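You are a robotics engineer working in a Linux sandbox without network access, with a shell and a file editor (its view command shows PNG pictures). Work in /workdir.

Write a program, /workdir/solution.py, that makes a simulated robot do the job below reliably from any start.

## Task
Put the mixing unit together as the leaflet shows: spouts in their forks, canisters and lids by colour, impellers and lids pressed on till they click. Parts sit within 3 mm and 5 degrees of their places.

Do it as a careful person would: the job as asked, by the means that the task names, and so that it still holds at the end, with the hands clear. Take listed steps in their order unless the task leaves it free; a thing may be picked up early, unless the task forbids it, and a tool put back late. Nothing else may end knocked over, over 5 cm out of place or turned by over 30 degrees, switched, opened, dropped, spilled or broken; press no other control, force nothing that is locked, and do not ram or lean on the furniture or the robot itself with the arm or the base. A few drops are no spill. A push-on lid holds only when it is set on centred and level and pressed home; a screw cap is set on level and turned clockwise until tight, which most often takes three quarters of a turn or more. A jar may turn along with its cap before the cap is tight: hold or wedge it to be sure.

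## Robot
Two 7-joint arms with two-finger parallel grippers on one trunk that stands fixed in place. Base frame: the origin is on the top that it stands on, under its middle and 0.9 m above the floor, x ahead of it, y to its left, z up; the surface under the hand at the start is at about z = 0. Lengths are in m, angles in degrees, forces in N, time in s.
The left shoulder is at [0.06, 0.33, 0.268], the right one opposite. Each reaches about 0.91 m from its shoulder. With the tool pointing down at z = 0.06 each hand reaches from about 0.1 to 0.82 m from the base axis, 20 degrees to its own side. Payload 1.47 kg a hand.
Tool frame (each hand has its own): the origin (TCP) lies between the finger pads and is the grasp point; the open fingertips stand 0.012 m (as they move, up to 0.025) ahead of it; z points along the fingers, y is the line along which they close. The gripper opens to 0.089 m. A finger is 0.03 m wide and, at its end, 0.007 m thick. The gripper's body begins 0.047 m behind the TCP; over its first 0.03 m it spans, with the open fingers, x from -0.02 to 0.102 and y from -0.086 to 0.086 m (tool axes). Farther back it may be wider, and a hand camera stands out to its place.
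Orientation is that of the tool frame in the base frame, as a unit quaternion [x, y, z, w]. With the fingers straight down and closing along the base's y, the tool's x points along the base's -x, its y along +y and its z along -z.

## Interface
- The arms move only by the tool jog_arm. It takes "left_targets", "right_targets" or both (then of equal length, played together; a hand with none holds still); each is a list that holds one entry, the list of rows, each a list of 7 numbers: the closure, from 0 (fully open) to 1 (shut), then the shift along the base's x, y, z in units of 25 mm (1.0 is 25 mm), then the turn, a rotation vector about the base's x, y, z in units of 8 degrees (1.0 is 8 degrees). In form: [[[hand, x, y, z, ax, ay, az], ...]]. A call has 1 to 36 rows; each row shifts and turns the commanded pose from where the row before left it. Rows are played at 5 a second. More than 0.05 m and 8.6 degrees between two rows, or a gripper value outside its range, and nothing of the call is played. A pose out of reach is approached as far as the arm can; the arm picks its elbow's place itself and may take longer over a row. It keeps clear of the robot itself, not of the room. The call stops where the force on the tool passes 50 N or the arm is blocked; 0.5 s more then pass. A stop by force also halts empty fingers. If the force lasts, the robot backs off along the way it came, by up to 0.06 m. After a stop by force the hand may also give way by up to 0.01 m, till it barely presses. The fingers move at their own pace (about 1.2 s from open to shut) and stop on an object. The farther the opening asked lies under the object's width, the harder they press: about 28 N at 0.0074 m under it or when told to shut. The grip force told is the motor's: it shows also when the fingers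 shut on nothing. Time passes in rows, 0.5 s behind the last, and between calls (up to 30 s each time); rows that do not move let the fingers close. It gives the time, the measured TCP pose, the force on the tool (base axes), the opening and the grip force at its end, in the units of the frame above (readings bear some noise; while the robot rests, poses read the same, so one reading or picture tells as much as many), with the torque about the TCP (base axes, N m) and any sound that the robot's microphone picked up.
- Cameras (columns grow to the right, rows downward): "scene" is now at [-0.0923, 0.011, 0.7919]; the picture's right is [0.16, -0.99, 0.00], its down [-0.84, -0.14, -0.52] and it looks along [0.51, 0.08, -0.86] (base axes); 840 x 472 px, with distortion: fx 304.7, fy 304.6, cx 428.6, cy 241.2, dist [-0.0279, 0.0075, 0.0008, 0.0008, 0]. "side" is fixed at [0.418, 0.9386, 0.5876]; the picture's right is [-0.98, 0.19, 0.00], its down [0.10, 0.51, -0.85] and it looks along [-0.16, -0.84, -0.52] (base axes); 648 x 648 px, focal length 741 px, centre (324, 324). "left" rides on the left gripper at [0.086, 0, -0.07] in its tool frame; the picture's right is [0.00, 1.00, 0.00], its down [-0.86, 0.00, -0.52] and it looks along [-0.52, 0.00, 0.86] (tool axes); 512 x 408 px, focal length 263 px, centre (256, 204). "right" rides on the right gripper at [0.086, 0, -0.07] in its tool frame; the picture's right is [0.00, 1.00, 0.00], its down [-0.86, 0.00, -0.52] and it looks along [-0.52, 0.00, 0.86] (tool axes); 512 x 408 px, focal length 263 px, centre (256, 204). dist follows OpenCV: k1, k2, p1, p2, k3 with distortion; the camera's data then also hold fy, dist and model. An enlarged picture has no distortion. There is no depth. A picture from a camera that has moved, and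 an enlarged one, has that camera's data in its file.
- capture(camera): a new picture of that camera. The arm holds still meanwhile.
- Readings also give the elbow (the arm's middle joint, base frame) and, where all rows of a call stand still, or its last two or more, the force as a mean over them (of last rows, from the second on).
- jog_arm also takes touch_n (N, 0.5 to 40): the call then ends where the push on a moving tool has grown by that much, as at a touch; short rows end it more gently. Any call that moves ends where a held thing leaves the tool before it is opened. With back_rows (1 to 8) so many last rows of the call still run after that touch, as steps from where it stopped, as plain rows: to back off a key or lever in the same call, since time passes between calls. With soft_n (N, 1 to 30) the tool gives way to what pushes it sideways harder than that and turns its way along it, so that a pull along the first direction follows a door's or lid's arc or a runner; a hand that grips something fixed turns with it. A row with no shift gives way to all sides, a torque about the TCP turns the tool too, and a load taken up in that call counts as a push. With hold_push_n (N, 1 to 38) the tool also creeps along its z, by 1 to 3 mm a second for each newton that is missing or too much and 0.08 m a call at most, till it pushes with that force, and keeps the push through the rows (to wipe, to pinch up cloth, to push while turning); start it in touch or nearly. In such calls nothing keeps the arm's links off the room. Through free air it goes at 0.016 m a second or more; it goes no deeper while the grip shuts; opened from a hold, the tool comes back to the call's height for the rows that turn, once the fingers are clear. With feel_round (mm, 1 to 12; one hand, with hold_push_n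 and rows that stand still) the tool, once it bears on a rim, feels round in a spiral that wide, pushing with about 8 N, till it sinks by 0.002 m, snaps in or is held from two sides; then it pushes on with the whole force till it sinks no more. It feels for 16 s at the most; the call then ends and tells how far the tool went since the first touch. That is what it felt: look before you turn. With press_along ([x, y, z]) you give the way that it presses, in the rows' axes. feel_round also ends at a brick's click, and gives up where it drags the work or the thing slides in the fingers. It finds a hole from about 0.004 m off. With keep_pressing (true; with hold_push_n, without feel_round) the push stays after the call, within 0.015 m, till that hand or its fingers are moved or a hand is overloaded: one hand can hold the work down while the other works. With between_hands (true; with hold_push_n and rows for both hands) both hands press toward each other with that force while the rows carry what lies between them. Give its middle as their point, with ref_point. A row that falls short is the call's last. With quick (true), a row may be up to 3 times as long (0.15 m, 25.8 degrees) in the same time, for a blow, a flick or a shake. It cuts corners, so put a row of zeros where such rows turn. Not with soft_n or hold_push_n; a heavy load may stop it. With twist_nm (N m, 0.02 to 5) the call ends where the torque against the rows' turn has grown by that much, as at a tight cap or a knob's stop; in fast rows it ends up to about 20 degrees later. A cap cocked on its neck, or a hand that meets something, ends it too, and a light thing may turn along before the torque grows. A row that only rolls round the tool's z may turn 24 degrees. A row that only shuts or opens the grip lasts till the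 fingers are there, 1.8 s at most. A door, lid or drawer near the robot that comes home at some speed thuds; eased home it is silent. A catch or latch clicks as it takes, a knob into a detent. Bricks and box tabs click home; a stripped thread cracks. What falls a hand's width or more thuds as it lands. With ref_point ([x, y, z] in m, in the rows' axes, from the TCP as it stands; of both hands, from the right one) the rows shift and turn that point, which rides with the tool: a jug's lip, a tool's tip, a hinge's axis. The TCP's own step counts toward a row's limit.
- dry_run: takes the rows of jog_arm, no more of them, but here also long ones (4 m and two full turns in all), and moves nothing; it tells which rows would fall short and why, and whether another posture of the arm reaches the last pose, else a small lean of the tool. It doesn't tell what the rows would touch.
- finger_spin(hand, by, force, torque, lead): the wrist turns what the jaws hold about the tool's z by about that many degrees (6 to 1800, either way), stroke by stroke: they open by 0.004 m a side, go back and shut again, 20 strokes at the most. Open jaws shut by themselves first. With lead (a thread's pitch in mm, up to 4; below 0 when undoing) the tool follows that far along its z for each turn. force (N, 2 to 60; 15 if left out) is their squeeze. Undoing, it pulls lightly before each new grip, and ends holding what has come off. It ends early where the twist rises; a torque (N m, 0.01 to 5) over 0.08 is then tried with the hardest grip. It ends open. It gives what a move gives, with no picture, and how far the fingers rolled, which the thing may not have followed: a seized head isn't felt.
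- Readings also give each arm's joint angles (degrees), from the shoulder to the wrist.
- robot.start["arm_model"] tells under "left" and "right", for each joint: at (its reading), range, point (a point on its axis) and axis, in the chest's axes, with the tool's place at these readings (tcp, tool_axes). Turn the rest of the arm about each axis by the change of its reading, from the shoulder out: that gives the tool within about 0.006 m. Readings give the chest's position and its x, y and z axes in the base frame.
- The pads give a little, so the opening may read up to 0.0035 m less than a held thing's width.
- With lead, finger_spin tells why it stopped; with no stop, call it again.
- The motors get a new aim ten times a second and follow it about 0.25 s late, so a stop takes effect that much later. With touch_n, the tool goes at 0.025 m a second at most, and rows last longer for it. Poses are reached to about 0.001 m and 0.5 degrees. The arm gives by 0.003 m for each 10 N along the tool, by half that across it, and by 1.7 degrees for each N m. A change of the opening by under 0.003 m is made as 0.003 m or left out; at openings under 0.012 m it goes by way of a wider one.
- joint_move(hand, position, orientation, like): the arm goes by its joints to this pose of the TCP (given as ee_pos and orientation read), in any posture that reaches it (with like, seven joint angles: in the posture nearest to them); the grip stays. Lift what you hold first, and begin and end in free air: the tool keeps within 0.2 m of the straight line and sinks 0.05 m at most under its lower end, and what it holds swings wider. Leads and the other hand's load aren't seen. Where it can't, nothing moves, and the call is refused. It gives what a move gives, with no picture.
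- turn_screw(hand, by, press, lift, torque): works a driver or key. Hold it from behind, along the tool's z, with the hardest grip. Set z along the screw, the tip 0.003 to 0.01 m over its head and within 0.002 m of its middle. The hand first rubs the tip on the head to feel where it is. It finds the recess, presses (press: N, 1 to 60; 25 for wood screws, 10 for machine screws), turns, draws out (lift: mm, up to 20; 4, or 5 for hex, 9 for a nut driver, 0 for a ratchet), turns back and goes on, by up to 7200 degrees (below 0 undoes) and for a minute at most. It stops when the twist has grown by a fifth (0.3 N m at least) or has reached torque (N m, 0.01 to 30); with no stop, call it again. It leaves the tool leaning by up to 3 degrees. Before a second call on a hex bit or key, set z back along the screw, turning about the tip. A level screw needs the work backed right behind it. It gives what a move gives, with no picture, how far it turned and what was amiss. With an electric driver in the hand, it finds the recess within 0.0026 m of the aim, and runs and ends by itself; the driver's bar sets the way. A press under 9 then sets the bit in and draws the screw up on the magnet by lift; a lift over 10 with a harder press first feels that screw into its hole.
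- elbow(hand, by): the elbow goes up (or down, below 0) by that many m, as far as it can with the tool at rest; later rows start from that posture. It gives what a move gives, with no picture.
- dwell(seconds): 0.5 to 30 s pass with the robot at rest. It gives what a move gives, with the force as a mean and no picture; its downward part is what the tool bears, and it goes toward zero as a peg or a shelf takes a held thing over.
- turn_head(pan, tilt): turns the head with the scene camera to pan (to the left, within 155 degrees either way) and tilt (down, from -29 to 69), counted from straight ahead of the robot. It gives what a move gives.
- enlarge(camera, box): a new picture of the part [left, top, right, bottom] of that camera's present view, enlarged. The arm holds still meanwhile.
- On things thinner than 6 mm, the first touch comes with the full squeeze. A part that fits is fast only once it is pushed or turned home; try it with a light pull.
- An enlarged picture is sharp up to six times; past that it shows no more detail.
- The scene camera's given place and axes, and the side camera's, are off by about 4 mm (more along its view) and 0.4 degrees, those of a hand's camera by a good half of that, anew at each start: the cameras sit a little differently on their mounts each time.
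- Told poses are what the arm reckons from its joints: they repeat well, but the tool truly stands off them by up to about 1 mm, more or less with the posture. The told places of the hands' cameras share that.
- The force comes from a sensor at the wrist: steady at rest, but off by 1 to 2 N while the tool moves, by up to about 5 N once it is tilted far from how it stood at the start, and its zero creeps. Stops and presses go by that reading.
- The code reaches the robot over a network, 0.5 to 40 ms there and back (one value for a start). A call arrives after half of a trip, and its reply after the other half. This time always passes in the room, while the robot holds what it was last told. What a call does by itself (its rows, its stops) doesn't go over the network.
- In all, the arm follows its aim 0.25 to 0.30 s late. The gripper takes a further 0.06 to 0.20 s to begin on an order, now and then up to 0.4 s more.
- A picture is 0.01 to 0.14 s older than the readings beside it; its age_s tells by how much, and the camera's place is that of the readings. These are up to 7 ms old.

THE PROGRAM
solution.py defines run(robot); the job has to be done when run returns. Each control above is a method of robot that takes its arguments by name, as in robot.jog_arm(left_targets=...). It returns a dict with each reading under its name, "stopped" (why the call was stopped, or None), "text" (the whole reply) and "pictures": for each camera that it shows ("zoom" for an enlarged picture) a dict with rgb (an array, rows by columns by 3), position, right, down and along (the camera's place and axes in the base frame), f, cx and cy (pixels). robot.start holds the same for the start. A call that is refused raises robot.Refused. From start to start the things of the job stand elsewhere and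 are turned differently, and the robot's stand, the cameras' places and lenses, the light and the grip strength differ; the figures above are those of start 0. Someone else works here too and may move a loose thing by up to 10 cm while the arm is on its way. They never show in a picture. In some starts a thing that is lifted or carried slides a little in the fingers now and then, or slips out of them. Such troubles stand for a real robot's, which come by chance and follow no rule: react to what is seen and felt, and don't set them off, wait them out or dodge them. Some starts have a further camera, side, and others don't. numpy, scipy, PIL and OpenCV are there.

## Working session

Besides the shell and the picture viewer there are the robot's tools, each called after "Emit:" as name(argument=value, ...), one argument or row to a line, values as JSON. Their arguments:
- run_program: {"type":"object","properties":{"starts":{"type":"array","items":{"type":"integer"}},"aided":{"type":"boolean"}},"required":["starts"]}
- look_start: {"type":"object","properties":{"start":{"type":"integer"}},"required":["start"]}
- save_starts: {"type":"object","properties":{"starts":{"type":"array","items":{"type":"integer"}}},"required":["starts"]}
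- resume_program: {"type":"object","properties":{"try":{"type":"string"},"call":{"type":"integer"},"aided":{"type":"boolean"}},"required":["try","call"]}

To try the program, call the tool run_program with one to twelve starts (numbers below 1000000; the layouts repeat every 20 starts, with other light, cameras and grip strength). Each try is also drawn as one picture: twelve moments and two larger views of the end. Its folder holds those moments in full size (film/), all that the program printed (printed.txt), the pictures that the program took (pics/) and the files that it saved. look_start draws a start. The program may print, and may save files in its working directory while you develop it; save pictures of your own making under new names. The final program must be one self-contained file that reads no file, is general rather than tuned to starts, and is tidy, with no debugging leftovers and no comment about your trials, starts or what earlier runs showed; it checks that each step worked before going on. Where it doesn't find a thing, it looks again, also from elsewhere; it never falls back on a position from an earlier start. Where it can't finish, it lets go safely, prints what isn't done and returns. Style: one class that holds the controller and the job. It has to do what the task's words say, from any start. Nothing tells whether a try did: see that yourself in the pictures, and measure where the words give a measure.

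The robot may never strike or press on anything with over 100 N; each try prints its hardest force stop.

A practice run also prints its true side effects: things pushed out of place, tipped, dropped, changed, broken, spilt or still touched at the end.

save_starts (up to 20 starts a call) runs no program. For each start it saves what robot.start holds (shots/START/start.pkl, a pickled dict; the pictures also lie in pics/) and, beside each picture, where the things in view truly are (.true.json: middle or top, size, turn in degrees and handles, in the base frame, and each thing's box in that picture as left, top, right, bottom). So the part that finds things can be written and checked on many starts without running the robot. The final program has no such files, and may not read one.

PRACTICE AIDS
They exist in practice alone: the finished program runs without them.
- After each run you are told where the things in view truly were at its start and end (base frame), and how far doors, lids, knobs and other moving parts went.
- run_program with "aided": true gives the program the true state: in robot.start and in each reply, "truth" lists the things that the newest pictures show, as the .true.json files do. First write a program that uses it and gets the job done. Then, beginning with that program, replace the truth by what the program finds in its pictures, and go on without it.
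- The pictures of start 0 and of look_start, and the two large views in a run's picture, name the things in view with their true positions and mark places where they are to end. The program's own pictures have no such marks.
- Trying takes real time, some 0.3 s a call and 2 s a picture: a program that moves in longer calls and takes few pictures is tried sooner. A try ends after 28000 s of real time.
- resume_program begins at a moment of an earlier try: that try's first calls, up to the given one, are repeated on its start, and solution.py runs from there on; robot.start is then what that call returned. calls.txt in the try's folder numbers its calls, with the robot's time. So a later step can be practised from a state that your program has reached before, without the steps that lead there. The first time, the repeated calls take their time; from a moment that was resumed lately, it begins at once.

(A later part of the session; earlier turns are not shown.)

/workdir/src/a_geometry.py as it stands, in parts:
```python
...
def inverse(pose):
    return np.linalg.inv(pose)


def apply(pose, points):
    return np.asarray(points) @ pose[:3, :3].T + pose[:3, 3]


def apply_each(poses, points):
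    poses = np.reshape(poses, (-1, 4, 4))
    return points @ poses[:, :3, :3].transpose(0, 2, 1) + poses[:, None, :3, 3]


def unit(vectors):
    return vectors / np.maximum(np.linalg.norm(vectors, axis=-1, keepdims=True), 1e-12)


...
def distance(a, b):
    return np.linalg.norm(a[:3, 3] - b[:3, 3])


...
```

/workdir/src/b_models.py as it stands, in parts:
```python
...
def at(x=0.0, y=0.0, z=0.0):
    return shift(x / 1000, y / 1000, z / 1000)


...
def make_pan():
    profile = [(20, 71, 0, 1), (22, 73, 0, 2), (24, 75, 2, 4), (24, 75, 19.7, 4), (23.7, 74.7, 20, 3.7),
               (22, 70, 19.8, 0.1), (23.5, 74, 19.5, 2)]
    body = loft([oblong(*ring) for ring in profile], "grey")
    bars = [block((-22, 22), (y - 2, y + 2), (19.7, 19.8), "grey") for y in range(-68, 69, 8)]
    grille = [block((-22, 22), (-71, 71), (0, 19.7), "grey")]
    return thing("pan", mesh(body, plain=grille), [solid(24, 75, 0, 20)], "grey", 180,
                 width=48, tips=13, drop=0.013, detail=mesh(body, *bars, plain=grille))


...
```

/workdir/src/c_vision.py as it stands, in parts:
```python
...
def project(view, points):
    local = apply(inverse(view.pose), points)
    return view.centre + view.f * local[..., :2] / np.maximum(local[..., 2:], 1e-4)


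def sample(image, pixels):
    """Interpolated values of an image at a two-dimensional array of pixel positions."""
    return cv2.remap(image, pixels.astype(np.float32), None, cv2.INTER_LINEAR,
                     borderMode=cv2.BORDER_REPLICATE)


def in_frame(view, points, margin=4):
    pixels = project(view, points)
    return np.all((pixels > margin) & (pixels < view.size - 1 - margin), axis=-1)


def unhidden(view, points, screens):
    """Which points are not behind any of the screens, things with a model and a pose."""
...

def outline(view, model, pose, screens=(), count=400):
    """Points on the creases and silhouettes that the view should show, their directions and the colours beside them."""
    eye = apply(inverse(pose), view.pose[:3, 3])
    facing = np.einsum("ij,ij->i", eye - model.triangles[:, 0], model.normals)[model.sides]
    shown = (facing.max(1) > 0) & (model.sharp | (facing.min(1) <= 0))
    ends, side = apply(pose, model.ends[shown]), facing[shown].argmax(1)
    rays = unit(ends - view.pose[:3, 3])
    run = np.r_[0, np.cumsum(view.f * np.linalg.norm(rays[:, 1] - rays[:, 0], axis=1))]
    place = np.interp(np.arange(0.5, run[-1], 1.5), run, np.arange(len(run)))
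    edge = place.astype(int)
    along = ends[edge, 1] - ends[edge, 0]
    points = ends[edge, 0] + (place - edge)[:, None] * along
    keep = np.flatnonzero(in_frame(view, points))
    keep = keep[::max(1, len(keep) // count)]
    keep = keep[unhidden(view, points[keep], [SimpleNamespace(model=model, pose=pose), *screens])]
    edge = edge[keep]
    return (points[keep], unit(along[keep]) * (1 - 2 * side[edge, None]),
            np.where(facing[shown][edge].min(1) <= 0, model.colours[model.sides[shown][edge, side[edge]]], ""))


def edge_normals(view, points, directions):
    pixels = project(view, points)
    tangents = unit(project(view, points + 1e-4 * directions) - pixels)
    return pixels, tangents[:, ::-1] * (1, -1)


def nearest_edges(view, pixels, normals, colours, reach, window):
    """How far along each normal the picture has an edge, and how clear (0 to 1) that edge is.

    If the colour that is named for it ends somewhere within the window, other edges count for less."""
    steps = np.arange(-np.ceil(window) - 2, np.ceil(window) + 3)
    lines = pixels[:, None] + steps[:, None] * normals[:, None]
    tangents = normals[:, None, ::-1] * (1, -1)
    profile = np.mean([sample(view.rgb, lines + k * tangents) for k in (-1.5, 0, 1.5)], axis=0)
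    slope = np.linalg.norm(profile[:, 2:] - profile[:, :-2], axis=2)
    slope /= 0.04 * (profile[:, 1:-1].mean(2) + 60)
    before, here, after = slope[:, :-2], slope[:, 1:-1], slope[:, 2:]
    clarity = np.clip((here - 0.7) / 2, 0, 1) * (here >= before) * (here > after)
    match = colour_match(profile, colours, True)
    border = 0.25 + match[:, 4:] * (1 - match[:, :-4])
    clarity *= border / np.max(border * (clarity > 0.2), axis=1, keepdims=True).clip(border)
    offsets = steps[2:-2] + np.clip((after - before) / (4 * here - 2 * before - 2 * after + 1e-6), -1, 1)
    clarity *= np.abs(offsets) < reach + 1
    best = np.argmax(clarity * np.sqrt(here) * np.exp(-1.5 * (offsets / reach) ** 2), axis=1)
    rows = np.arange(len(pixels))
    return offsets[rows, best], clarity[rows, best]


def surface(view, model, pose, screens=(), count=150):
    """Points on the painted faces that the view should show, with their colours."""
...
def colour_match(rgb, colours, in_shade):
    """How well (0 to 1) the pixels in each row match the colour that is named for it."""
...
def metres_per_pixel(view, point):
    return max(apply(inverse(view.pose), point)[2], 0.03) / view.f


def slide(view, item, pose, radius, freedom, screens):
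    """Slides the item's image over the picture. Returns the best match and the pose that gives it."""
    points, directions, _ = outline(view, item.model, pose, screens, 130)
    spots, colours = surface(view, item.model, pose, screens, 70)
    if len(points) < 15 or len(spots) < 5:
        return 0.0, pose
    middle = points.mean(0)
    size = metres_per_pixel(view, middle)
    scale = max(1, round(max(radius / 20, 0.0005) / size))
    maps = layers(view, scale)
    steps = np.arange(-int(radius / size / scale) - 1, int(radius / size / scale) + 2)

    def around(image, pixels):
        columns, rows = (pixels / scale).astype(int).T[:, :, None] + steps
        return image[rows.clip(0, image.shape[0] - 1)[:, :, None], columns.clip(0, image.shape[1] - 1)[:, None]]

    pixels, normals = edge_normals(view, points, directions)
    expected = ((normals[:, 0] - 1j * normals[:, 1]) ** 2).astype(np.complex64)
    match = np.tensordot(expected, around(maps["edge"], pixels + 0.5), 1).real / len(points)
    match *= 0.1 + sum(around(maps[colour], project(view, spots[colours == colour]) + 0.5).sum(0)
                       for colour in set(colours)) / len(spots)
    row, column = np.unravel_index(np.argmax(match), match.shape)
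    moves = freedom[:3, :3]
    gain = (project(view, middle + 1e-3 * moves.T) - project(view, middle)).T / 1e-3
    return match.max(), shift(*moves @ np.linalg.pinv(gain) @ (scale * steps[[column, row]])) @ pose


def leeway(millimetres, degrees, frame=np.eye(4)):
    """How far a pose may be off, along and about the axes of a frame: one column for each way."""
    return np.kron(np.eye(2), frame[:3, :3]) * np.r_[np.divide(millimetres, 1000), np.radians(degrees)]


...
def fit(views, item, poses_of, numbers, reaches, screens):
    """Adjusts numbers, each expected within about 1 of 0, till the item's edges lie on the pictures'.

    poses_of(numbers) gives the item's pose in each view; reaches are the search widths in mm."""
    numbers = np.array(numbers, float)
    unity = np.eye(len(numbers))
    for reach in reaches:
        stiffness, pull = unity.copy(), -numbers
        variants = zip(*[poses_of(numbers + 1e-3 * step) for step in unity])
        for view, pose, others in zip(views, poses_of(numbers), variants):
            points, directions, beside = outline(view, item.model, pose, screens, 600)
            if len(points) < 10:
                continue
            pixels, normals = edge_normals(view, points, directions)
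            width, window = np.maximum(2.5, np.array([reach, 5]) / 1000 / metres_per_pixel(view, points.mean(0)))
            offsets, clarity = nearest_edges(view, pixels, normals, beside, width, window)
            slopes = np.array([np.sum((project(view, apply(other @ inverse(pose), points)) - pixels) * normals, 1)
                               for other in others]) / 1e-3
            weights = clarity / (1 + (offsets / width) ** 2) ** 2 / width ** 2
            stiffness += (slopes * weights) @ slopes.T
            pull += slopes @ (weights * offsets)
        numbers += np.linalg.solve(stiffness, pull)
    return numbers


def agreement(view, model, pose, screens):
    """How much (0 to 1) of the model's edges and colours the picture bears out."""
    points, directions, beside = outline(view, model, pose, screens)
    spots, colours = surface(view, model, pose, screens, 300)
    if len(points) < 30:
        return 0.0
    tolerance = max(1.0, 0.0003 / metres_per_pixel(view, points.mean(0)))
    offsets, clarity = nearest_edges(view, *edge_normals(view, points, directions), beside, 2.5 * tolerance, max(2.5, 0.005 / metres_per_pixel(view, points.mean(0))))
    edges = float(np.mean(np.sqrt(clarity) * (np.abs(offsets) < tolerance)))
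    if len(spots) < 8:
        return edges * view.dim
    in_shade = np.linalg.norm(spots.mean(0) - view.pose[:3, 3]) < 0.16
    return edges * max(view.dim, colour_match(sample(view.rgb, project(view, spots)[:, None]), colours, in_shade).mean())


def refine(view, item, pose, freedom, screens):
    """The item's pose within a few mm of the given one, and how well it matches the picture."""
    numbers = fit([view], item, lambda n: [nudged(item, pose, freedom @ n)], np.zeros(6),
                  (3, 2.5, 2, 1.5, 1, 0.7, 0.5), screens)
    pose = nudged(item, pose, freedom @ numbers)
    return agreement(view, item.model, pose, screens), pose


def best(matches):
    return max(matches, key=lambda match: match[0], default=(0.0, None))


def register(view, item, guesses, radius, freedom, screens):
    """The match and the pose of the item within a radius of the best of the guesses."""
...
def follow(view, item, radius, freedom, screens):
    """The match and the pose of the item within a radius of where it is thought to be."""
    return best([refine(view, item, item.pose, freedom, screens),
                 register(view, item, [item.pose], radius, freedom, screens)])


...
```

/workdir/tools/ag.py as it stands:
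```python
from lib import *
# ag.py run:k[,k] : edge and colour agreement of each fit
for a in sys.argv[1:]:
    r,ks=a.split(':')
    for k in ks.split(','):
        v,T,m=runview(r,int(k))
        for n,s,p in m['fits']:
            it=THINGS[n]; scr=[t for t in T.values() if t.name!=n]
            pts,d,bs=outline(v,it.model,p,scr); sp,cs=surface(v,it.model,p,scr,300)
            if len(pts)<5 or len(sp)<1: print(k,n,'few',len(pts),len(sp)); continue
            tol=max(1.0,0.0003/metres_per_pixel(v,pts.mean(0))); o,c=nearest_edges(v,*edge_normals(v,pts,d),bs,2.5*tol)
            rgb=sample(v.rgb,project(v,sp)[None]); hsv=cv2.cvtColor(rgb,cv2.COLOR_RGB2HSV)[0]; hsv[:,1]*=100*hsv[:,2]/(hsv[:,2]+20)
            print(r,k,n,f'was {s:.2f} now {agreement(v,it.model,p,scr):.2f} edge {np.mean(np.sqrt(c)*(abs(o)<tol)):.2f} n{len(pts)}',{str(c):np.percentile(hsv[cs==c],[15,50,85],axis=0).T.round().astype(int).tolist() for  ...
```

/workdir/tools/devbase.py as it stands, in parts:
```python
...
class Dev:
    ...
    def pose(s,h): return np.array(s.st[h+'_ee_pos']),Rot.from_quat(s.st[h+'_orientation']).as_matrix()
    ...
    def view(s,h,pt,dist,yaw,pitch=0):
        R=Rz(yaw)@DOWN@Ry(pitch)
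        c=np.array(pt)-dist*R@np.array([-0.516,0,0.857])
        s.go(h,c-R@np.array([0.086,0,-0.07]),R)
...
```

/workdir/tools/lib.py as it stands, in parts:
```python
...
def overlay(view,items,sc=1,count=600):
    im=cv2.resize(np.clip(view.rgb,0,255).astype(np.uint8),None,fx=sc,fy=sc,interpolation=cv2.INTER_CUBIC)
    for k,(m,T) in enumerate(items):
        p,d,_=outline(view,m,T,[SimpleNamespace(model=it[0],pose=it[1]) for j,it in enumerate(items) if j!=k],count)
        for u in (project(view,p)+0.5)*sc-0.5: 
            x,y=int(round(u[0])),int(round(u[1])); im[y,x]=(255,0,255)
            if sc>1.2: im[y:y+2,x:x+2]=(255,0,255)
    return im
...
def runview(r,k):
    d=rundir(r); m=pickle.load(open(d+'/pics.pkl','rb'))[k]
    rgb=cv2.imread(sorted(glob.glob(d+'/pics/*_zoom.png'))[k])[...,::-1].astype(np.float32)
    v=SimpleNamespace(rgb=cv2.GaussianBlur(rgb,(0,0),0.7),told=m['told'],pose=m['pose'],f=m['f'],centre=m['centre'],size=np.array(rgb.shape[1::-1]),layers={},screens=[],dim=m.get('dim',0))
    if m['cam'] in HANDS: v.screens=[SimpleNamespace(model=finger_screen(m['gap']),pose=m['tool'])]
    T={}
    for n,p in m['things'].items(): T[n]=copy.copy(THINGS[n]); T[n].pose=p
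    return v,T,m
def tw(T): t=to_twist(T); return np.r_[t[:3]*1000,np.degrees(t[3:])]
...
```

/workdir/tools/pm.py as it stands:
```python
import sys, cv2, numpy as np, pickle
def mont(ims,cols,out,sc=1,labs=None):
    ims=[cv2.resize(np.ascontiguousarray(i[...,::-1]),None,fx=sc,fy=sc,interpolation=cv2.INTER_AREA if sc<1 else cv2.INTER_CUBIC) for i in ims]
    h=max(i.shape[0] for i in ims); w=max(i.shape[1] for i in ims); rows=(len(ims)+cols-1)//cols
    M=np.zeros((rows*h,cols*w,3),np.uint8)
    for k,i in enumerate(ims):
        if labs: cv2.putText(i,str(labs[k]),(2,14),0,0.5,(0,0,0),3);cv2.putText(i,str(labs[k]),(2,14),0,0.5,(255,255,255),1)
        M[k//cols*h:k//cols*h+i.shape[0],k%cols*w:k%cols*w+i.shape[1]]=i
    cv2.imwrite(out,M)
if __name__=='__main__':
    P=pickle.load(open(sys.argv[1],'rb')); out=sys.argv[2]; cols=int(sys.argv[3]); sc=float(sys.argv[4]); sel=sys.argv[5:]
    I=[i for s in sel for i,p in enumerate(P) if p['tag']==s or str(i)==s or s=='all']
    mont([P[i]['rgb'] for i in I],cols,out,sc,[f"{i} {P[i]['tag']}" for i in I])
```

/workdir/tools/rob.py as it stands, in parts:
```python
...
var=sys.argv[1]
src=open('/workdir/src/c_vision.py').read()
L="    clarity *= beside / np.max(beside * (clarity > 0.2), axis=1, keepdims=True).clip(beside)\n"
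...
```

View /workdir/tmp/m.png

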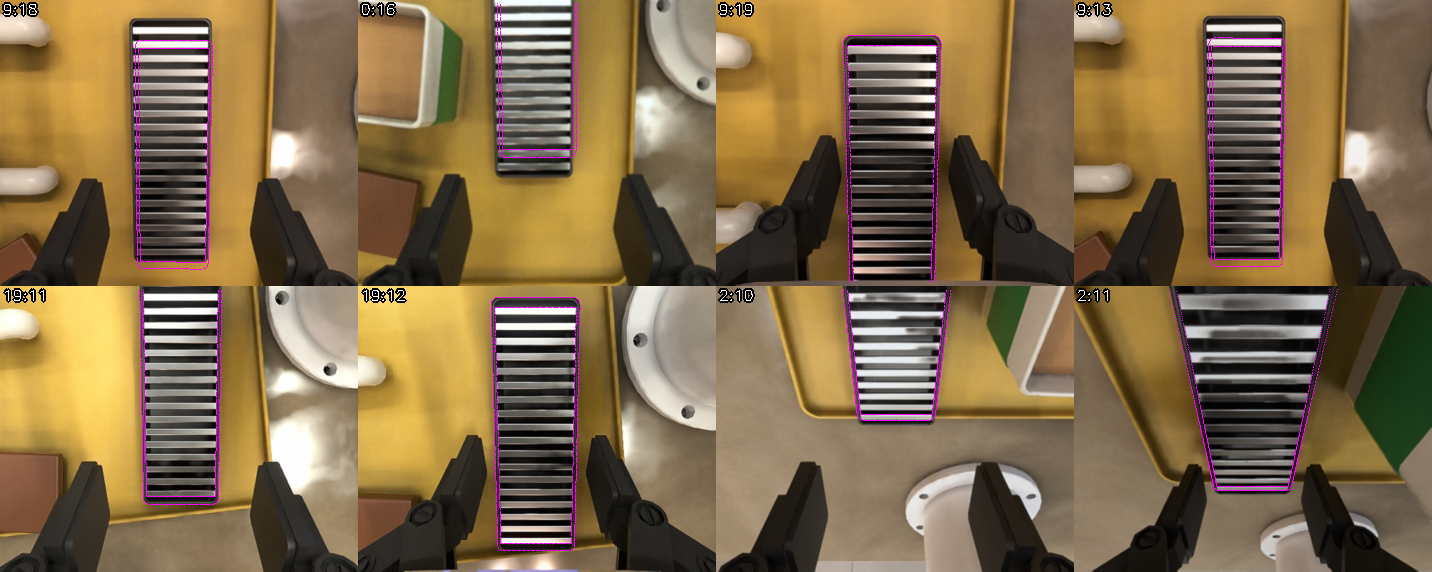

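```bash
cd /workdir; python - <<'EOF'
p='src/b_models.py'; s=open(p).read()
s=s.replace('for ring in profile], "grey")\n    bars','for ring in profile], ["black"] * 5 + [""])\n    bars')
open(p,'w').write(s)
p='src/c_vision.py'; s=open(p).read()
a=s.index("def outline("); b=s.index("def nearest_edges")
s=s[:a]+'''def outline(view, model, pose, screens=(), count=400):
    """Points on the creases and silhouettes that the view should show.

    Each has its pixel, the normal there, the colour (if any) that begins on that side, and a weight
    that lets the short sides of a thing count nearly as much as the long ones."""
    eye = apply(inverse(pose), view.pose[:3, 3])
    facing = np.einsum("ij,ij->i", eye - model.triangles[:, 0], model.normals)[model.sides]
    shown = np.flatnonzero((facing.max(1) > 0) & (model.sharp | (facing.min(1) <= 0)))
    ends = apply(pose, model.ends[shown])
    rays = unit(ends - view.pose[:3, 3])
    run = np.r_[0, np.cumsum(view.f * np.linalg.norm(rays[:, 1] - rays[:, 0], axis=1))]
    place = np.interp(np.arange(0.5, run[-1], 1.5), run, np.arange(len(run)))
    edge = place.astype(int)
    along = ends[edge, 1] - ends[edge, 0]
    points = ends[edge, 0] + (place - edge)[:, None] * along
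    keep = np.flatnonzero(in_frame(view, points))
    keep = keep[::max(1, len(keep) // count)]
    keep = keep[unhidden(view, points[keep], [SimpleNamespace(model=model, pose=pose), *screens])]
    points, along, edge = points[keep], along[keep], shown[edge[keep]]
    side = facing[edge].argmax(1)
    near, far = (model.colours[model.sides[edge, which]] for which in (side, 1 - side))
    pixels = project(view, points)
    normals = unit(project(view, points + 1e-4 * unit(along)) - pixels)[:, ::-1] * np.outer(1 - 2 * side, (1, -1))
    weights = 1 / (np.sum(normals @ normals.T > 0.8, axis=1) + 0.15 * len(points))
    return SimpleNamespace(points=points, pixels=pixels, normals=normals, weights=weights / weights.sum(),
                           colours=np.where((near != far) | (facing[edge].min(1) <= 0), near, ""))


'''+s[b:]
s=s.replace('''def nearest_edges(view, pixels, normals, colours, reach, window):''','''def nearest_edges(view, edges, reach):''')
s=s.replace('''ends somewhere within the window, other edges count for less."""
    steps = np.arange(-np.ceil(window) - 2, np.ceil(window) + 3)
    lines = pixels[:, None] + steps[:, None] * normals[:, None]
    tangents = normals[:, None, ::-1] * (1, -1)''','''begins somewhere near, other edges count for less."""
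    window = np.ceil(max(reach, 0.005 / metres_per_pixel(view, edges.points.mean(0))))
    steps = np.arange(-window - 2, window + 3)
    lines = edges.pixels[:, None] + steps[:, None] * edges.normals[:, None]
    tangents = edges.normals[:, None, ::-1] * (1, -1)''').replace("colour_match(profile, colours, True)","colour_match(profile, edges.colours, True)")
s=s.replace('''    points, directions, _ = outline(view, item.model, pose, screens, 130)
    spots, colours = surface(view, item.model, pose, screens, 70)
    if len(points) < 15 or len(spots) < 5:
        return 0.0, pose
    middle = points.mean(0)''','''    edges = outline(view, item.model, pose, screens, 130)
    spots, colours = surface(view, item.model, pose, screens, 70)
    if len(edges.points) < 15 or len(spots) < 5:
        return 0.0, pose
    middle = edges.points.mean(0)''')
s=s.replace('''    pixels, normals = edge_normals(view, points, directions)
    expected = ((normals[:, 0] - 1j * normals[:, 1]) ** 2).astype(np.complex64)
    match = np.tensordot(expected, around(maps["edge"], pixels + 0.5), 1).real / len(points)''','''    expected = (edges.weights * (edges.normals @ (1, -1j)) ** 2).astype(np.complex64)
    match = np.tensordot(expected, around(maps["edge"], edges.pixels + 0.5), 1).real''')
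a=s.index("            points, directions, beside = outline(view, item.model, pose, screens, 600)"); b=s.index("            weights = clarity /")
s=s[:a]+'''            edges = outline(view, item.model, pose, screens, 600)
            if len(edges.points) < 10:
                continue
            width = max(2.5, reach / 1000 / metres_per_pixel(view, edges.points.mean(0)))
            offsets, clarity = nearest_edges(view, edges, width)
            moved = project(view, apply_each(others @ inverse(pose), edges.points)) - edges.pixels
            slopes = np.sum(moved * edges.normals, axis=2) / 1e-3
'''+s[b:]
a=s.index("def agreement("); b=s.index("def refine(")
s=s[:a]+'''def agreement(view, model, pose, screens):
    """How much (0 to 1) of the model's edges and colours the picture bears out."""
    edges = outline(view, model, pose, screens)
    if len(edges.points) < 30:
        return 0.0
    tolerance = max(1.0, 0.0003 / metres_per_pixel(view, edges.points.mean(0)))
    offsets, clarity = nearest_edges(view, edges, 2.5 * tolerance)
    spots, colours = surface(view, model, pose, screens, 300)
    paint = 0.0
    if len(spots) > 7:
        in_shade = np.linalg.norm(spots.mean(0) - view.pose[:3, 3]) < 0.16
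        paint = colour_match(sample(view.rgb, project(view, spots)[:, None]), colours, in_shade).mean()
    return max(paint, view.dim) * edges.weights @ (np.sqrt(clarity) * (np.abs(offsets) < tolerance))


'''+s[b:]
s=s.replace('''    return best([refine(view, item, item.pose, freedom, screens),
                 register(view, item, [item.pose], radius, freedom, screens)])''','''    near = refine(view, item, item.pose, freedom, screens)
    far = register(view, item, [item.pose], radius, freedom, screens)
    return far if far[0] > near[0] + 15 * distance(near[1], far[1]) else near''')
open(p,'w').write(s)
p='tools/lib.py'; s=open(p).read()
s=s.replace("p,d,_=outline(","p=outline(").replace("if j!=k],count)","if j!=k],count).points"); open(p,'w').write(s)
p='tools/ag.py'; s=open(p).read()
s=s.replace("pts,d,bs=outline(v,it.model,p,scr)","E=outline(v,it.model,p,scr); pts=E.points").replace("*edge_normals(v,pts,d),bs","E"); open(p,'w').write(s)
EOF
cat > tools/t9.py <<'EOF'
from lib import *
ims=[];labs=[]
for a in sys.argv[2:]:
    r,k=a.split(':'); v,T,m=runview(r,int(k)); it=copy.copy(THINGS['pan']); scr=[t for t in T.values() if t.name!='pan']; held=m['held']=='pan'
    fr=leeway((3,0.5,3),(0.5,5,0.5),m['tool']) if held else leeway((5,5,1),(.5,.5,3))
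    res={}
    for dy in range(-8,9,2):
        it.pose=T['pan'].pose@at(0,dy); s,q=follow(v,it,float(sys.argv[1]),fr,scr); d=tw(inverse(T['pan'].pose)@q); res.setdefault(round(d[1]),[]).append((s,dy,q))
    print(a,'held' if held else '',*[f'{y}:{max(x[0] for x in L):.2f}<-{L[0][1]}..{L[-1][1]}' for y,L in sorted(res.items())])
    q=max((x for L in res.values() for x in L),key=lambda x:x[0])[2]; ims.append(overlay(v,[(it.model,q)],0.6)); labs.append(a)
mont(ims,4,'/workdir/tmp/m.png',1,labs)
EOF
cd tools; python t9.py 0.01 9:18 9:13 19:12 0:20 2:14 16:11 13:20 0:16 19:11 9:20 16:13 19:15
```

```text
Traceback (most recent call last):
  File "/workdir/tools/t9.py", line 8, in <module>
    it.pose=T['pan'].pose@at(0,dy); s,q=follow(v,it,float(sys.argv[1]),fr,scr); d=tw(inverse(T['pan'].pose)@q); res.setdefault(round(d[1]),[]).append((s,dy,q))
                                        ~~~~~~^^^^^^^^^^^^^^^^^^^^^^^^^^^^^^^^
  File "/workdir/src/c_vision.py", line 266, in follow
    near = refine(view, item, item.pose, freedom, screens)
  File "/workdir/src/c_vision.py", line 244, in refine
    numbers = fit([view], item, lambda n: [nudged(item, pose, freedom @ n)], np.zeros(6),
  File "/workdir/src/c_vision.py", line 217, in fit
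    offsets, clarity = nearest_edges(view, edges, width)
                       ~~~~~~~~~~~~~^^^^^^^^^^^^^^^^^^^^
  File "/workdir/src/c_vision.py", line 112, in nearest_edges
    rows = np.arange(len(pixels))
                         ^^^^^^
NameError: name 'pixels' is not defined
```

View /workdir/tmp/m.png

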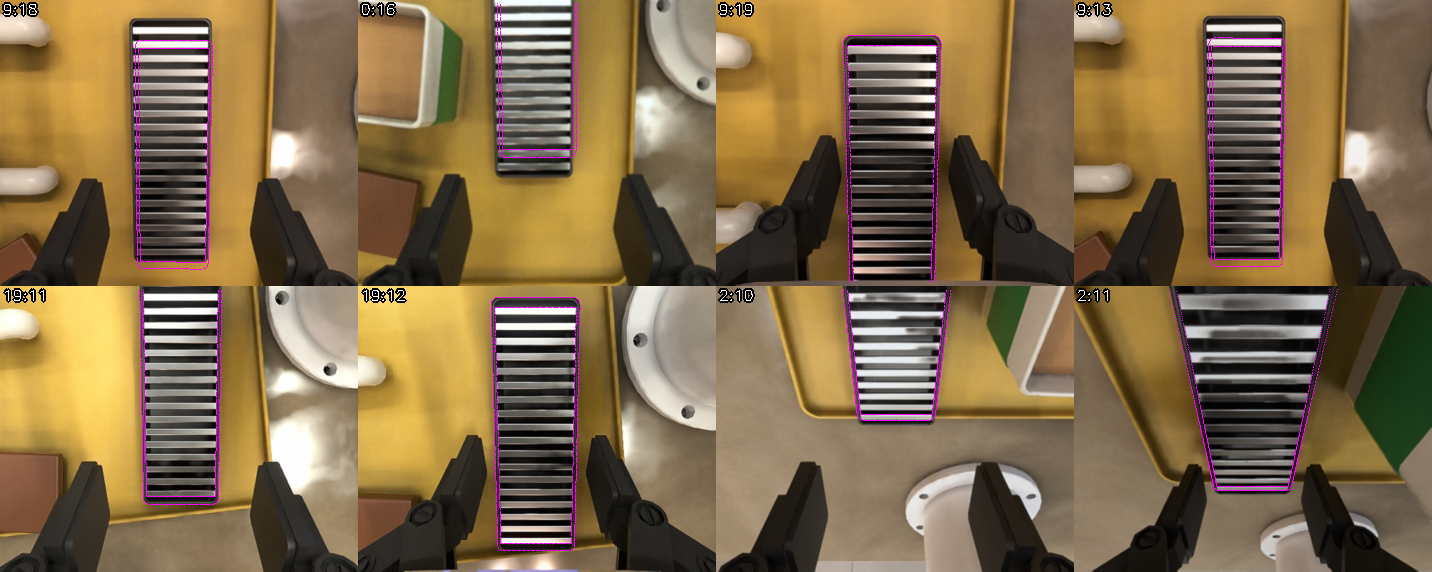

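```bash
cd /workdir; wc -l src/*.py; cat src/c_vision.py
```

```text
  140 src/a_geometry.py
  274 src/b_models.py
  341 src/c_vision.py
  503 src/z_job.py
 1258 total


# --------------------------------------------------------------------------------------- vision

COLOURS = {  # hue in degrees, saturation in per cent, value
    "red": ((-12, 9), (45, 100), (50, 255)),
    "brown": ((14, 23), (28, 62), (40, 200)),
    "tan": ((25, 35), (38, 56), (170, 255)),
    "yellow": ((39, 58), (52, 100), (90, 255)),
    "green": ((80, 150), (24, 100), (50, 255)),
    "blue": ((190, 230), (22, 100), (40, 255)),
    "white": ((-60, 300), (0, 22), (125, 255)),
    "grey": ((-60, 300), (0, 20), (0, 255)),
    "black": ((-60, 300), (0, 17), (0, 90)),
}
CELL = 0.004


def make_view(picture, correction=np.eye(4)):
    """A picture with the pose of its camera (x right, y down, z along the view)."""
    told = shift(*picture["position"])
    axes = np.column_stack([picture["right"], picture["down"], picture["along"]])
    told[:3, :3] = Rotation.from_matrix(axes).as_matrix()
    rgb = np.asarray(picture["rgb"], np.float32)
    return SimpleNamespace(rgb=cv2.GaussianBlur(rgb, (0, 0), 0.7), told=told, pose=told @ correction,
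                           f=picture["f"], centre=np.array([picture["cx"], picture["cy"]]) - 0.5,
                           size=np.array(rgb.shape[1::-1]), screens=[], layers={}, dim=0.0)


def project(view, points):
    local = apply(inverse(view.pose), points)
    return view.centre + view.f * local[..., :2] / np.maximum(local[..., 2:], 1e-4)


def sample(image, pixels):
    """Interpolated values of an image at a two-dimensional array of pixel positions."""
    return cv2.remap(image, pixels.astype(np.float32), None, cv2.INTER_LINEAR,
                     borderMode=cv2.BORDER_REPLICATE)


def in_frame(view, points, margin=4):
    pixels = project(view, points)
    return np.all((pixels > margin) & (pixels < view.size - 1 - margin), axis=-1)


def unhidden(view, points, screens):
    """Which points are not behind any of the screens, things with a model and a pose."""
    seen = np.ones(len(points), bool)
    for screen in [*view.screens, *screens]:
        model, pose = screen.model, screen.pose
        local_eye = apply(inverse(pose), view.pose[:3, 3])
        corners = model.triangles - local_eye
        facing = np.einsum("ij,ij->i", unit(corners[:, 0]), model.normals) < -1e-3
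        rays = apply(inverse(pose), points) - local_eye
        middle = corners.mean((0, 1))
        reach = np.linalg.norm(corners - middle, axis=2).max()
        near = np.flatnonzero(seen & (np.linalg.norm(np.cross(unit(rays), middle), axis=1) < reach))
        if len(near) and facing.any():
            rays = (rays[near] - 0.0005 * unit(rays[near])).astype(np.float32)
            a, b, c = rays @ np.linalg.inv(corners[facing]).astype(np.float32).transpose(2, 1, 0)
            seen[near] = ~np.any((a > 0) & (b > 0) & (c > 0) & (a + b + c > 1), axis=1)
    return seen


def outline(view, model, pose, screens=(), count=400):
    """Points on the creases and silhouettes that the view should show.

    Each has its pixel, the normal there, the colour (if any) that begins on that side, and a weight
    that lets the short sides of a thing count nearly as much as the long ones."""
    eye = apply(inverse(pose), view.pose[:3, 3])
    facing = np.einsum("ij,ij->i", eye - model.triangles[:, 0], model.normals)[model.sides]
    shown = np.flatnonzero((facing.max(1) > 0) & (model.sharp | (facing.min(1) <= 0)))
    ends = apply(pose, model.ends[shown])
    rays = unit(ends - view.pose[:3, 3])
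    run = np.r_[0, np.cumsum(view.f * np.linalg.norm(rays[:, 1] - rays[:, 0], axis=1))]
    place = np.interp(np.arange(0.5, run[-1], 1.5), run, np.arange(len(run)))
    edge = place.astype(int)
    along = ends[edge, 1] - ends[edge, 0]
    points = ends[edge, 0] + (place - edge)[:, None] * along
    keep = np.flatnonzero(in_frame(view, points))
    keep = keep[::max(1, len(keep) // count)]
    keep = keep[unhidden(view, points[keep], [SimpleNamespace(model=model, pose=pose), *screens])]
    points, along, edge = points[keep], along[keep], shown[edge[keep]]
    side = facing[edge].argmax(1)
    near, far = (model.colours[model.sides[edge, which]] for which in (side, 1 - side))
    pixels = project(view, points)
    normals = unit(project(view, points + 1e-4 * unit(along)) - pixels)[:, ::-1] * np.outer(1 - 2 * side, (1, -1))
    weights = 1 / (np.sum(normals @ normals.T > 0.8, axis=1) + 0.15 * len(points))
    return SimpleNamespace(points=points, pixels=pixels, normals=normals, weights=weights / weights.sum(),
                           colours=np.where((near != far) | (facing[edge].min(1) <= 0), near, ""))


def nearest_edges(view, edges, reach):
    """How far along each normal the picture has an edge, and how clear (0 to 1) that edge is.

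    If the colour that is named for it begins somewhere near, other edges count for less."""
    window = np.ceil(max(reach, 0.005 / metres_per_pixel(view, edges.points.mean(0))))
    steps = np.arange(-window - 2, window + 3)
    lines = edges.pixels[:, None] + steps[:, None] * edges.normals[:, None]
    tangents = edges.normals[:, None, ::-1] * (1, -1)
    profile = np.mean([sample(view.rgb, lines + k * tangents) for k in (-1.5, 0, 1.5)], axis=0)
    slope = np.linalg.norm(profile[:, 2:] - profile[:, :-2], axis=2)
    slope /= 0.04 * (profile[:, 1:-1].mean(2) + 60)
    before, here, after = slope[:, :-2], slope[:, 1:-1], slope[:, 2:]
    clarity = np.clip((here - 0.7) / 2, 0, 1) * (here >= before) * (here > after)
    match = colour_match(profile, edges.colours, True)
    border = 0.25 + match[:, 4:] * (1 - match[:, :-4])
    clarity *= border / np.max(border * (clarity > 0.2), axis=1, keepdims=True).clip(border)
    offsets = steps[2:-2] + np.clip((after - before) / (4 * here - 2 * before - 2 * after + 1e-6), -1, 1)
    clarity *= np.abs(offsets) < reach + 1
    best = np.argmax(clarity * np.sqrt(here) * np.exp(-1.5 * (offsets / reach) ** 2), axis=1)
    rows = np.arange(len(pixels))
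    return offsets[rows, best], clarity[rows, best]


def surface(view, model, pose, screens=(), count=150):
    """Points on the painted faces that the view should show, with their colours."""
    sight = unit(apply(inverse(pose), view.pose[:3, 3]) - model.triangles.mean(1))
    share = model.areas * np.clip(np.sum(sight * model.normals, axis=1), 0, 1) ** 2 * (model.colours != "")
    random = np.random.default_rng(0)
    faces = random.choice(len(share), count, p=share / share.sum())
    points = apply(pose, np.einsum("ij,ijk->ik", random.dirichlet([1] * 3, count), model.triangles[faces]))
    seen = in_frame(view, points)
    seen &= unhidden(view, points, [SimpleNamespace(model=model, pose=pose), *screens])
    return points[seen], model.colours[faces[seen]]


def layers(view, scale):
    """The picture reduced by a whole factor: maps of edge direction and of each colour."""
    if scale not in view.layers:
        width, height = view.size // scale
        rgb = cv2.resize(view.rgb[:height * scale, :width * scale], (width, height), interpolation=cv2.INTER_AREA)
        across, down = (cv2.Sobel(rgb, cv2.CV_32F, dx, 1 - dx) / 4 for dx in (1, 0))
        doubled = np.sum((across + 1j * down) ** 2, axis=2)
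        doubled /= np.abs(doubled) + (0.08 * (rgb.mean(2) + 60)) ** 2
        view.layers[scale] = {"edge": doubled.astype(np.complex64), **colour_maps(rgb)}
    return view.layers[scale]


def colour_maps(rgb):
    """For each named colour, how well (0 to 1) each pixel matches it."""
    hue, saturation, value = cv2.split(cv2.cvtColor(rgb, cv2.COLOR_RGB2HSV))
    saturation = 100 * saturation * value / (value + 20)
    hue = wrap(hue - 120) + 120
    maps = {}
    for colour, bands in COLOURS.items():
        maps[colour] = 1
        for channel, (low, high), fade in zip((hue, saturation, value), bands, (6, 12, 40)):
            maps[colour] *= np.clip(1 + np.minimum(channel - low, high - channel) / fade, 0, 1)
    return maps


def colour_match(rgb, colours, in_shade):
    """How well (0 to 1) the pixels in each row match the colour that is named for it."""
    match = np.zeros(rgb.shape[:2])
    for gain in (1, 2) if in_shade else (1,):
        for colour, fitness in colour_maps(np.minimum(gain * rgb, 255)).items():
            match = np.maximum(match, fitness * (colours == colour)[:, None])
    return match


def metres_per_pixel(view, point):
    return max(apply(inverse(view.pose), point)[2], 0.03) / view.f


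def slide(view, item, pose, radius, freedom, screens):
    """Slides the item's image over the picture. Returns the best match and the pose that gives it."""
    edges = outline(view, item.model, pose, screens, 130)
    spots, colours = surface(view, item.model, pose, screens, 70)
    if len(edges.points) < 15 or len(spots) < 5:
        return 0.0, pose
    middle = edges.points.mean(0)
    size = metres_per_pixel(view, middle)
    scale = max(1, round(max(radius / 20, 0.0005) / size))
    maps = layers(view, scale)
    steps = np.arange(-int(radius / size / scale) - 1, int(radius / size / scale) + 2)

    def around(image, pixels):
        columns, rows = (pixels / scale).astype(int).T[:, :, None] + steps
        return image[rows.clip(0, image.shape[0] - 1)[:, :, None], columns.clip(0, image.shape[1] - 1)[:, None]]

    expected = (edges.weights * (edges.normals @ (1, -1j)) ** 2).astype(np.complex64)
    match = np.tensordot(expected, around(maps["edge"], edges.pixels + 0.5), 1).real
    match *= 0.1 + sum(around(maps[colour], project(view, spots[colours == colour]) + 0.5).sum(0)
                       for colour in set(colours)) / len(spots)
    row, column = np.unravel_index(np.argmax(match), match.shape)
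    moves = freedom[:3, :3]
    gain = (project(view, middle + 1e-3 * moves.T) - project(view, middle)).T / 1e-3
    return match.max(), shift(*moves @ np.linalg.pinv(gain) @ (scale * steps[[column, row]])) @ pose


def leeway(millimetres, degrees, frame=np.eye(4)):
    """How far a pose may be off, along and about the axes of a frame: one column for each way."""
    return np.kron(np.eye(2), frame[:3, :3]) * np.r_[np.divide(millimetres, 1000), np.radians(degrees)]


def nudged(item, pose, twist):
    """The pose after a twist, in base axes, about the item's middle."""
    middle = shift(*apply(pose, item.middle))
    return middle @ from_twist(twist) @ inverse(middle) @ pose


def fit(views, item, poses_of, numbers, reaches, screens):
    """Adjusts numbers, each expected within about 1 of 0, till the item's edges lie on the pictures'.

    poses_of(numbers) gives the item's pose in each view; reaches are the search widths in mm."""
    numbers = np.array(numbers, float)
    unity = np.eye(len(numbers))
    for reach in reaches:
        stiffness, pull = unity.copy(), -numbers
        variants = zip(*[poses_of(numbers + 1e-3 * step) for step in unity])
        for view, pose, others in zip(views, poses_of(numbers), variants):
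            edges = outline(view, item.model, pose, screens, 600)
            if len(edges.points) < 10:
                continue
            width = max(2.5, reach / 1000 / metres_per_pixel(view, edges.points.mean(0)))
            offsets, clarity = nearest_edges(view, edges, width)
            moved = project(view, apply_each(others @ inverse(pose), edges.points)) - edges.pixels
            slopes = np.sum(moved * edges.normals, axis=2) / 1e-3
            weights = clarity / (1 + (offsets / width) ** 2) ** 2 / width ** 2
            stiffness += (slopes * weights) @ slopes.T
            pull += slopes @ (weights * offsets)
        numbers += np.linalg.solve(stiffness, pull)
    return numbers


def agreement(view, model, pose, screens):
    """How much (0 to 1) of the model's edges and colours the picture bears out."""
    edges = outline(view, model, pose, screens)
    if len(edges.points) < 30:
        return 0.0
    tolerance = max(1.0, 0.0003 / metres_per_pixel(view, edges.points.mean(0)))
    offsets, clarity = nearest_edges(view, edges, 2.5 * tolerance)
    spots, colours = surface(view, model, pose, screens, 300)
    paint = 0.0
    if len(spots) > 7:
        in_shade = np.linalg.norm(spots.mean(0) - view.pose[:3, 3]) < 0.16
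        paint = colour_match(sample(view.rgb, project(view, spots)[:, None]), colours, in_shade).mean()
    return max(paint, view.dim) * edges.weights @ (np.sqrt(clarity) * (np.abs(offsets) < tolerance))


def refine(view, item, pose, freedom, screens):
    """The item's pose within a few mm of the given one, and how well it matches the picture."""
    numbers = fit([view], item, lambda n: [nudged(item, pose, freedom @ n)], np.zeros(6),
                  (3, 2.5, 2, 1.5, 1, 0.7, 0.5), screens)
    pose = nudged(item, pose, freedom @ numbers)
    return agreement(view, item.model, pose, screens), pose


def best(matches):
    return max(matches, key=lambda match: match[0], default=(0.0, None))


def register(view, item, guesses, radius, freedom, screens):
    """The match and the pose of the item within a radius of the best of the guesses."""
    _, pose = best(slide(view, item, guess, radius, freedom, screens) for guess in guesses)
    if radius > 0.012:
        turns = (-5, -2.5, 0, 2.5, 5) if item.repeat else (0,)
        guesses = [nudged(item, pose, np.radians([0, 0, 0, 0, 0, angle])) for angle in turns]
        return register(view, item, guesses, 0.011, freedom, screens)
    return refine(view, item, pose, freedom, screens)


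def follow(view, item, radius, freedom, screens):
    """The match and the pose of the item within a radius of where it is thought to be."""
    near = refine(view, item, item.pose, freedom, screens)
    far = register(view, item, [item.pose], radius, freedom, screens)
    return far if far[0] > near[0] + 15 * distance(near[1], far[1]) else near


def from_above(view, colour, height):
    """A grid of points at a height over the bench, and how well each matches a colour in the view."""
    xs, ys = np.meshgrid(np.arange(-0.1, 0.9, CELL), np.arange(-0.8, 0.9, CELL))
    points = np.dstack([xs, ys, np.full_like(xs, height)])
    return points, sample(layers(view, 2)[colour], (project(view, points) - 0.5) / 2) * in_frame(view, points)


def find_trays(view):
    """The yellow trays in the view, as things with a pose and a solid for the room over them."""
    points, yellow = from_above(view, "yellow", 0.008)
    mask = cv2.morphologyEx((yellow > 0.5).astype(np.uint8), cv2.MORPH_CLOSE, np.ones((5, 5), np.uint8))
    trays = []
    for contour in cv2.findContours(mask, cv2.RETR_EXTERNAL, cv2.CHAIN_APPROX_SIMPLE)[0]:
        middle, size, angle = cv2.minAreaRect(contour)
        if min(size) * CELL > 0.15 and cv2.contourArea(contour) > 0.4 * np.prod(size):
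            pose = shift(*points[0, 0, :2] + CELL * np.array(middle)) @ turn("z", angle)
            trays.append(SimpleNamespace(pose=pose, solids=[solid(*500 * CELL * np.array(size), -500, 500)]))
    return trays


def seeds(view, item, height, screens):
    """Places at a height with a patch of the item's colour and size; those on a tray come first."""
    points, patch = from_above(view, item.colour, height)
    inner, outer = (cv2.GaussianBlur(patch, (0, 0), k * item.patch / CELL) for k in (1, 2.5))
    tray = cv2.GaussianBlur(from_above(view, "yellow", height)[1], (0, 0), 0.03 / CELL)
    score = (inner - 0.9 * outer) * (1 + 6 * tray) * in_frame(view, points)
    peaks = (score > 0.06) & (score == cv2.dilate(score, np.ones((9, 9), np.uint8)))
    points = points[peaks][np.argsort(-score[peaks])]
    return points[unhidden(view, points, screens) & (clearance(points, screens) > 0.004)]


def discover(view, item, stance, screens, place, radius):
    """The best match of the item within a radius of a place; stance is how it stands, but for place and heading."""
    spot = apply(stance, item.spot)
    period = item.repeat if tilt(stance) < 1 else 360
    turns = np.arange(0, period or 1, min(12, np.degrees(0.012 / item.radius)))
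    freedom = leeway((10, 10, 0.3), (0.1, 0.1, 5 if period else 0.1))
    matches = []
    found = seeds(view, item, spot[2], screens)
    for seed in found[np.linalg.norm((found - place)[:, :2], axis=1) < radius][:8]:
        guesses = [shift(*seed) @ turn("z", angle) @ shift(*-spot) @ stance for angle in turns]
        score, pose = register(view, item, guesses, max(0.025, 0.6 * item.radius), freedom, screens)
        if item.repeat == 360:
            score, pose = best([(score, pose), refine(view, item, pose @ turn("z", 180), freedom, screens)])
        if in_frame(view, apply(pose, item.corners)).mean() > 0.7 and clearance(apply(pose, item.spot), screens) > 0:
            matches.append((agreement(view, item.detail, pose, screens), pose))
        if best(matches)[0] > item.sure + 0.2:
            break
    return best(matches)


def camera_error(views, item, seen, screens):
    """Reconciles the poses at which one camera saw a thing on the bench in several views.

    Returns the worst view's match, the camera's offset from its told pose, and the thing's pose."""
    mount, stand = leeway((3, 3, 3), (0.3, 0.3, 0.3)), leeway((10, 10, 0.01), (0.01, 0.01, 1))

    def poses_of(numbers):
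        pose = nudged(item, seen[-1], stand @ numbers[6:])
        return [view.pose @ inverse(view.pose @ from_twist(mount @ numbers[:6])) @ pose for view in views]

    def misfit(numbers):
        corners = item.corners[::20]
        errors = [project(view, apply(a, corners)) - project(view, apply(b, corners))
                  for view, a, b in zip(views, poses_of(numbers), seen)]
        return np.r_[np.ravel(errors) / 3, numbers]

    numbers = least_squares(misfit, np.zeros(12)).x
    numbers = fit(views, item, poses_of, numbers, (4, 4, 3, 3, 2.5, 2.5, 2, 2, 1.5, 1.5, 1, 1, 1, 1), screens)
    score = min(agreement(view, item.model, pose, screens) for view, pose in zip(views, poses_of(numbers)))
    return score, from_twist(mount @ numbers[:6]), nudged(item, seen[-1], stand @ numbers[6:])
```

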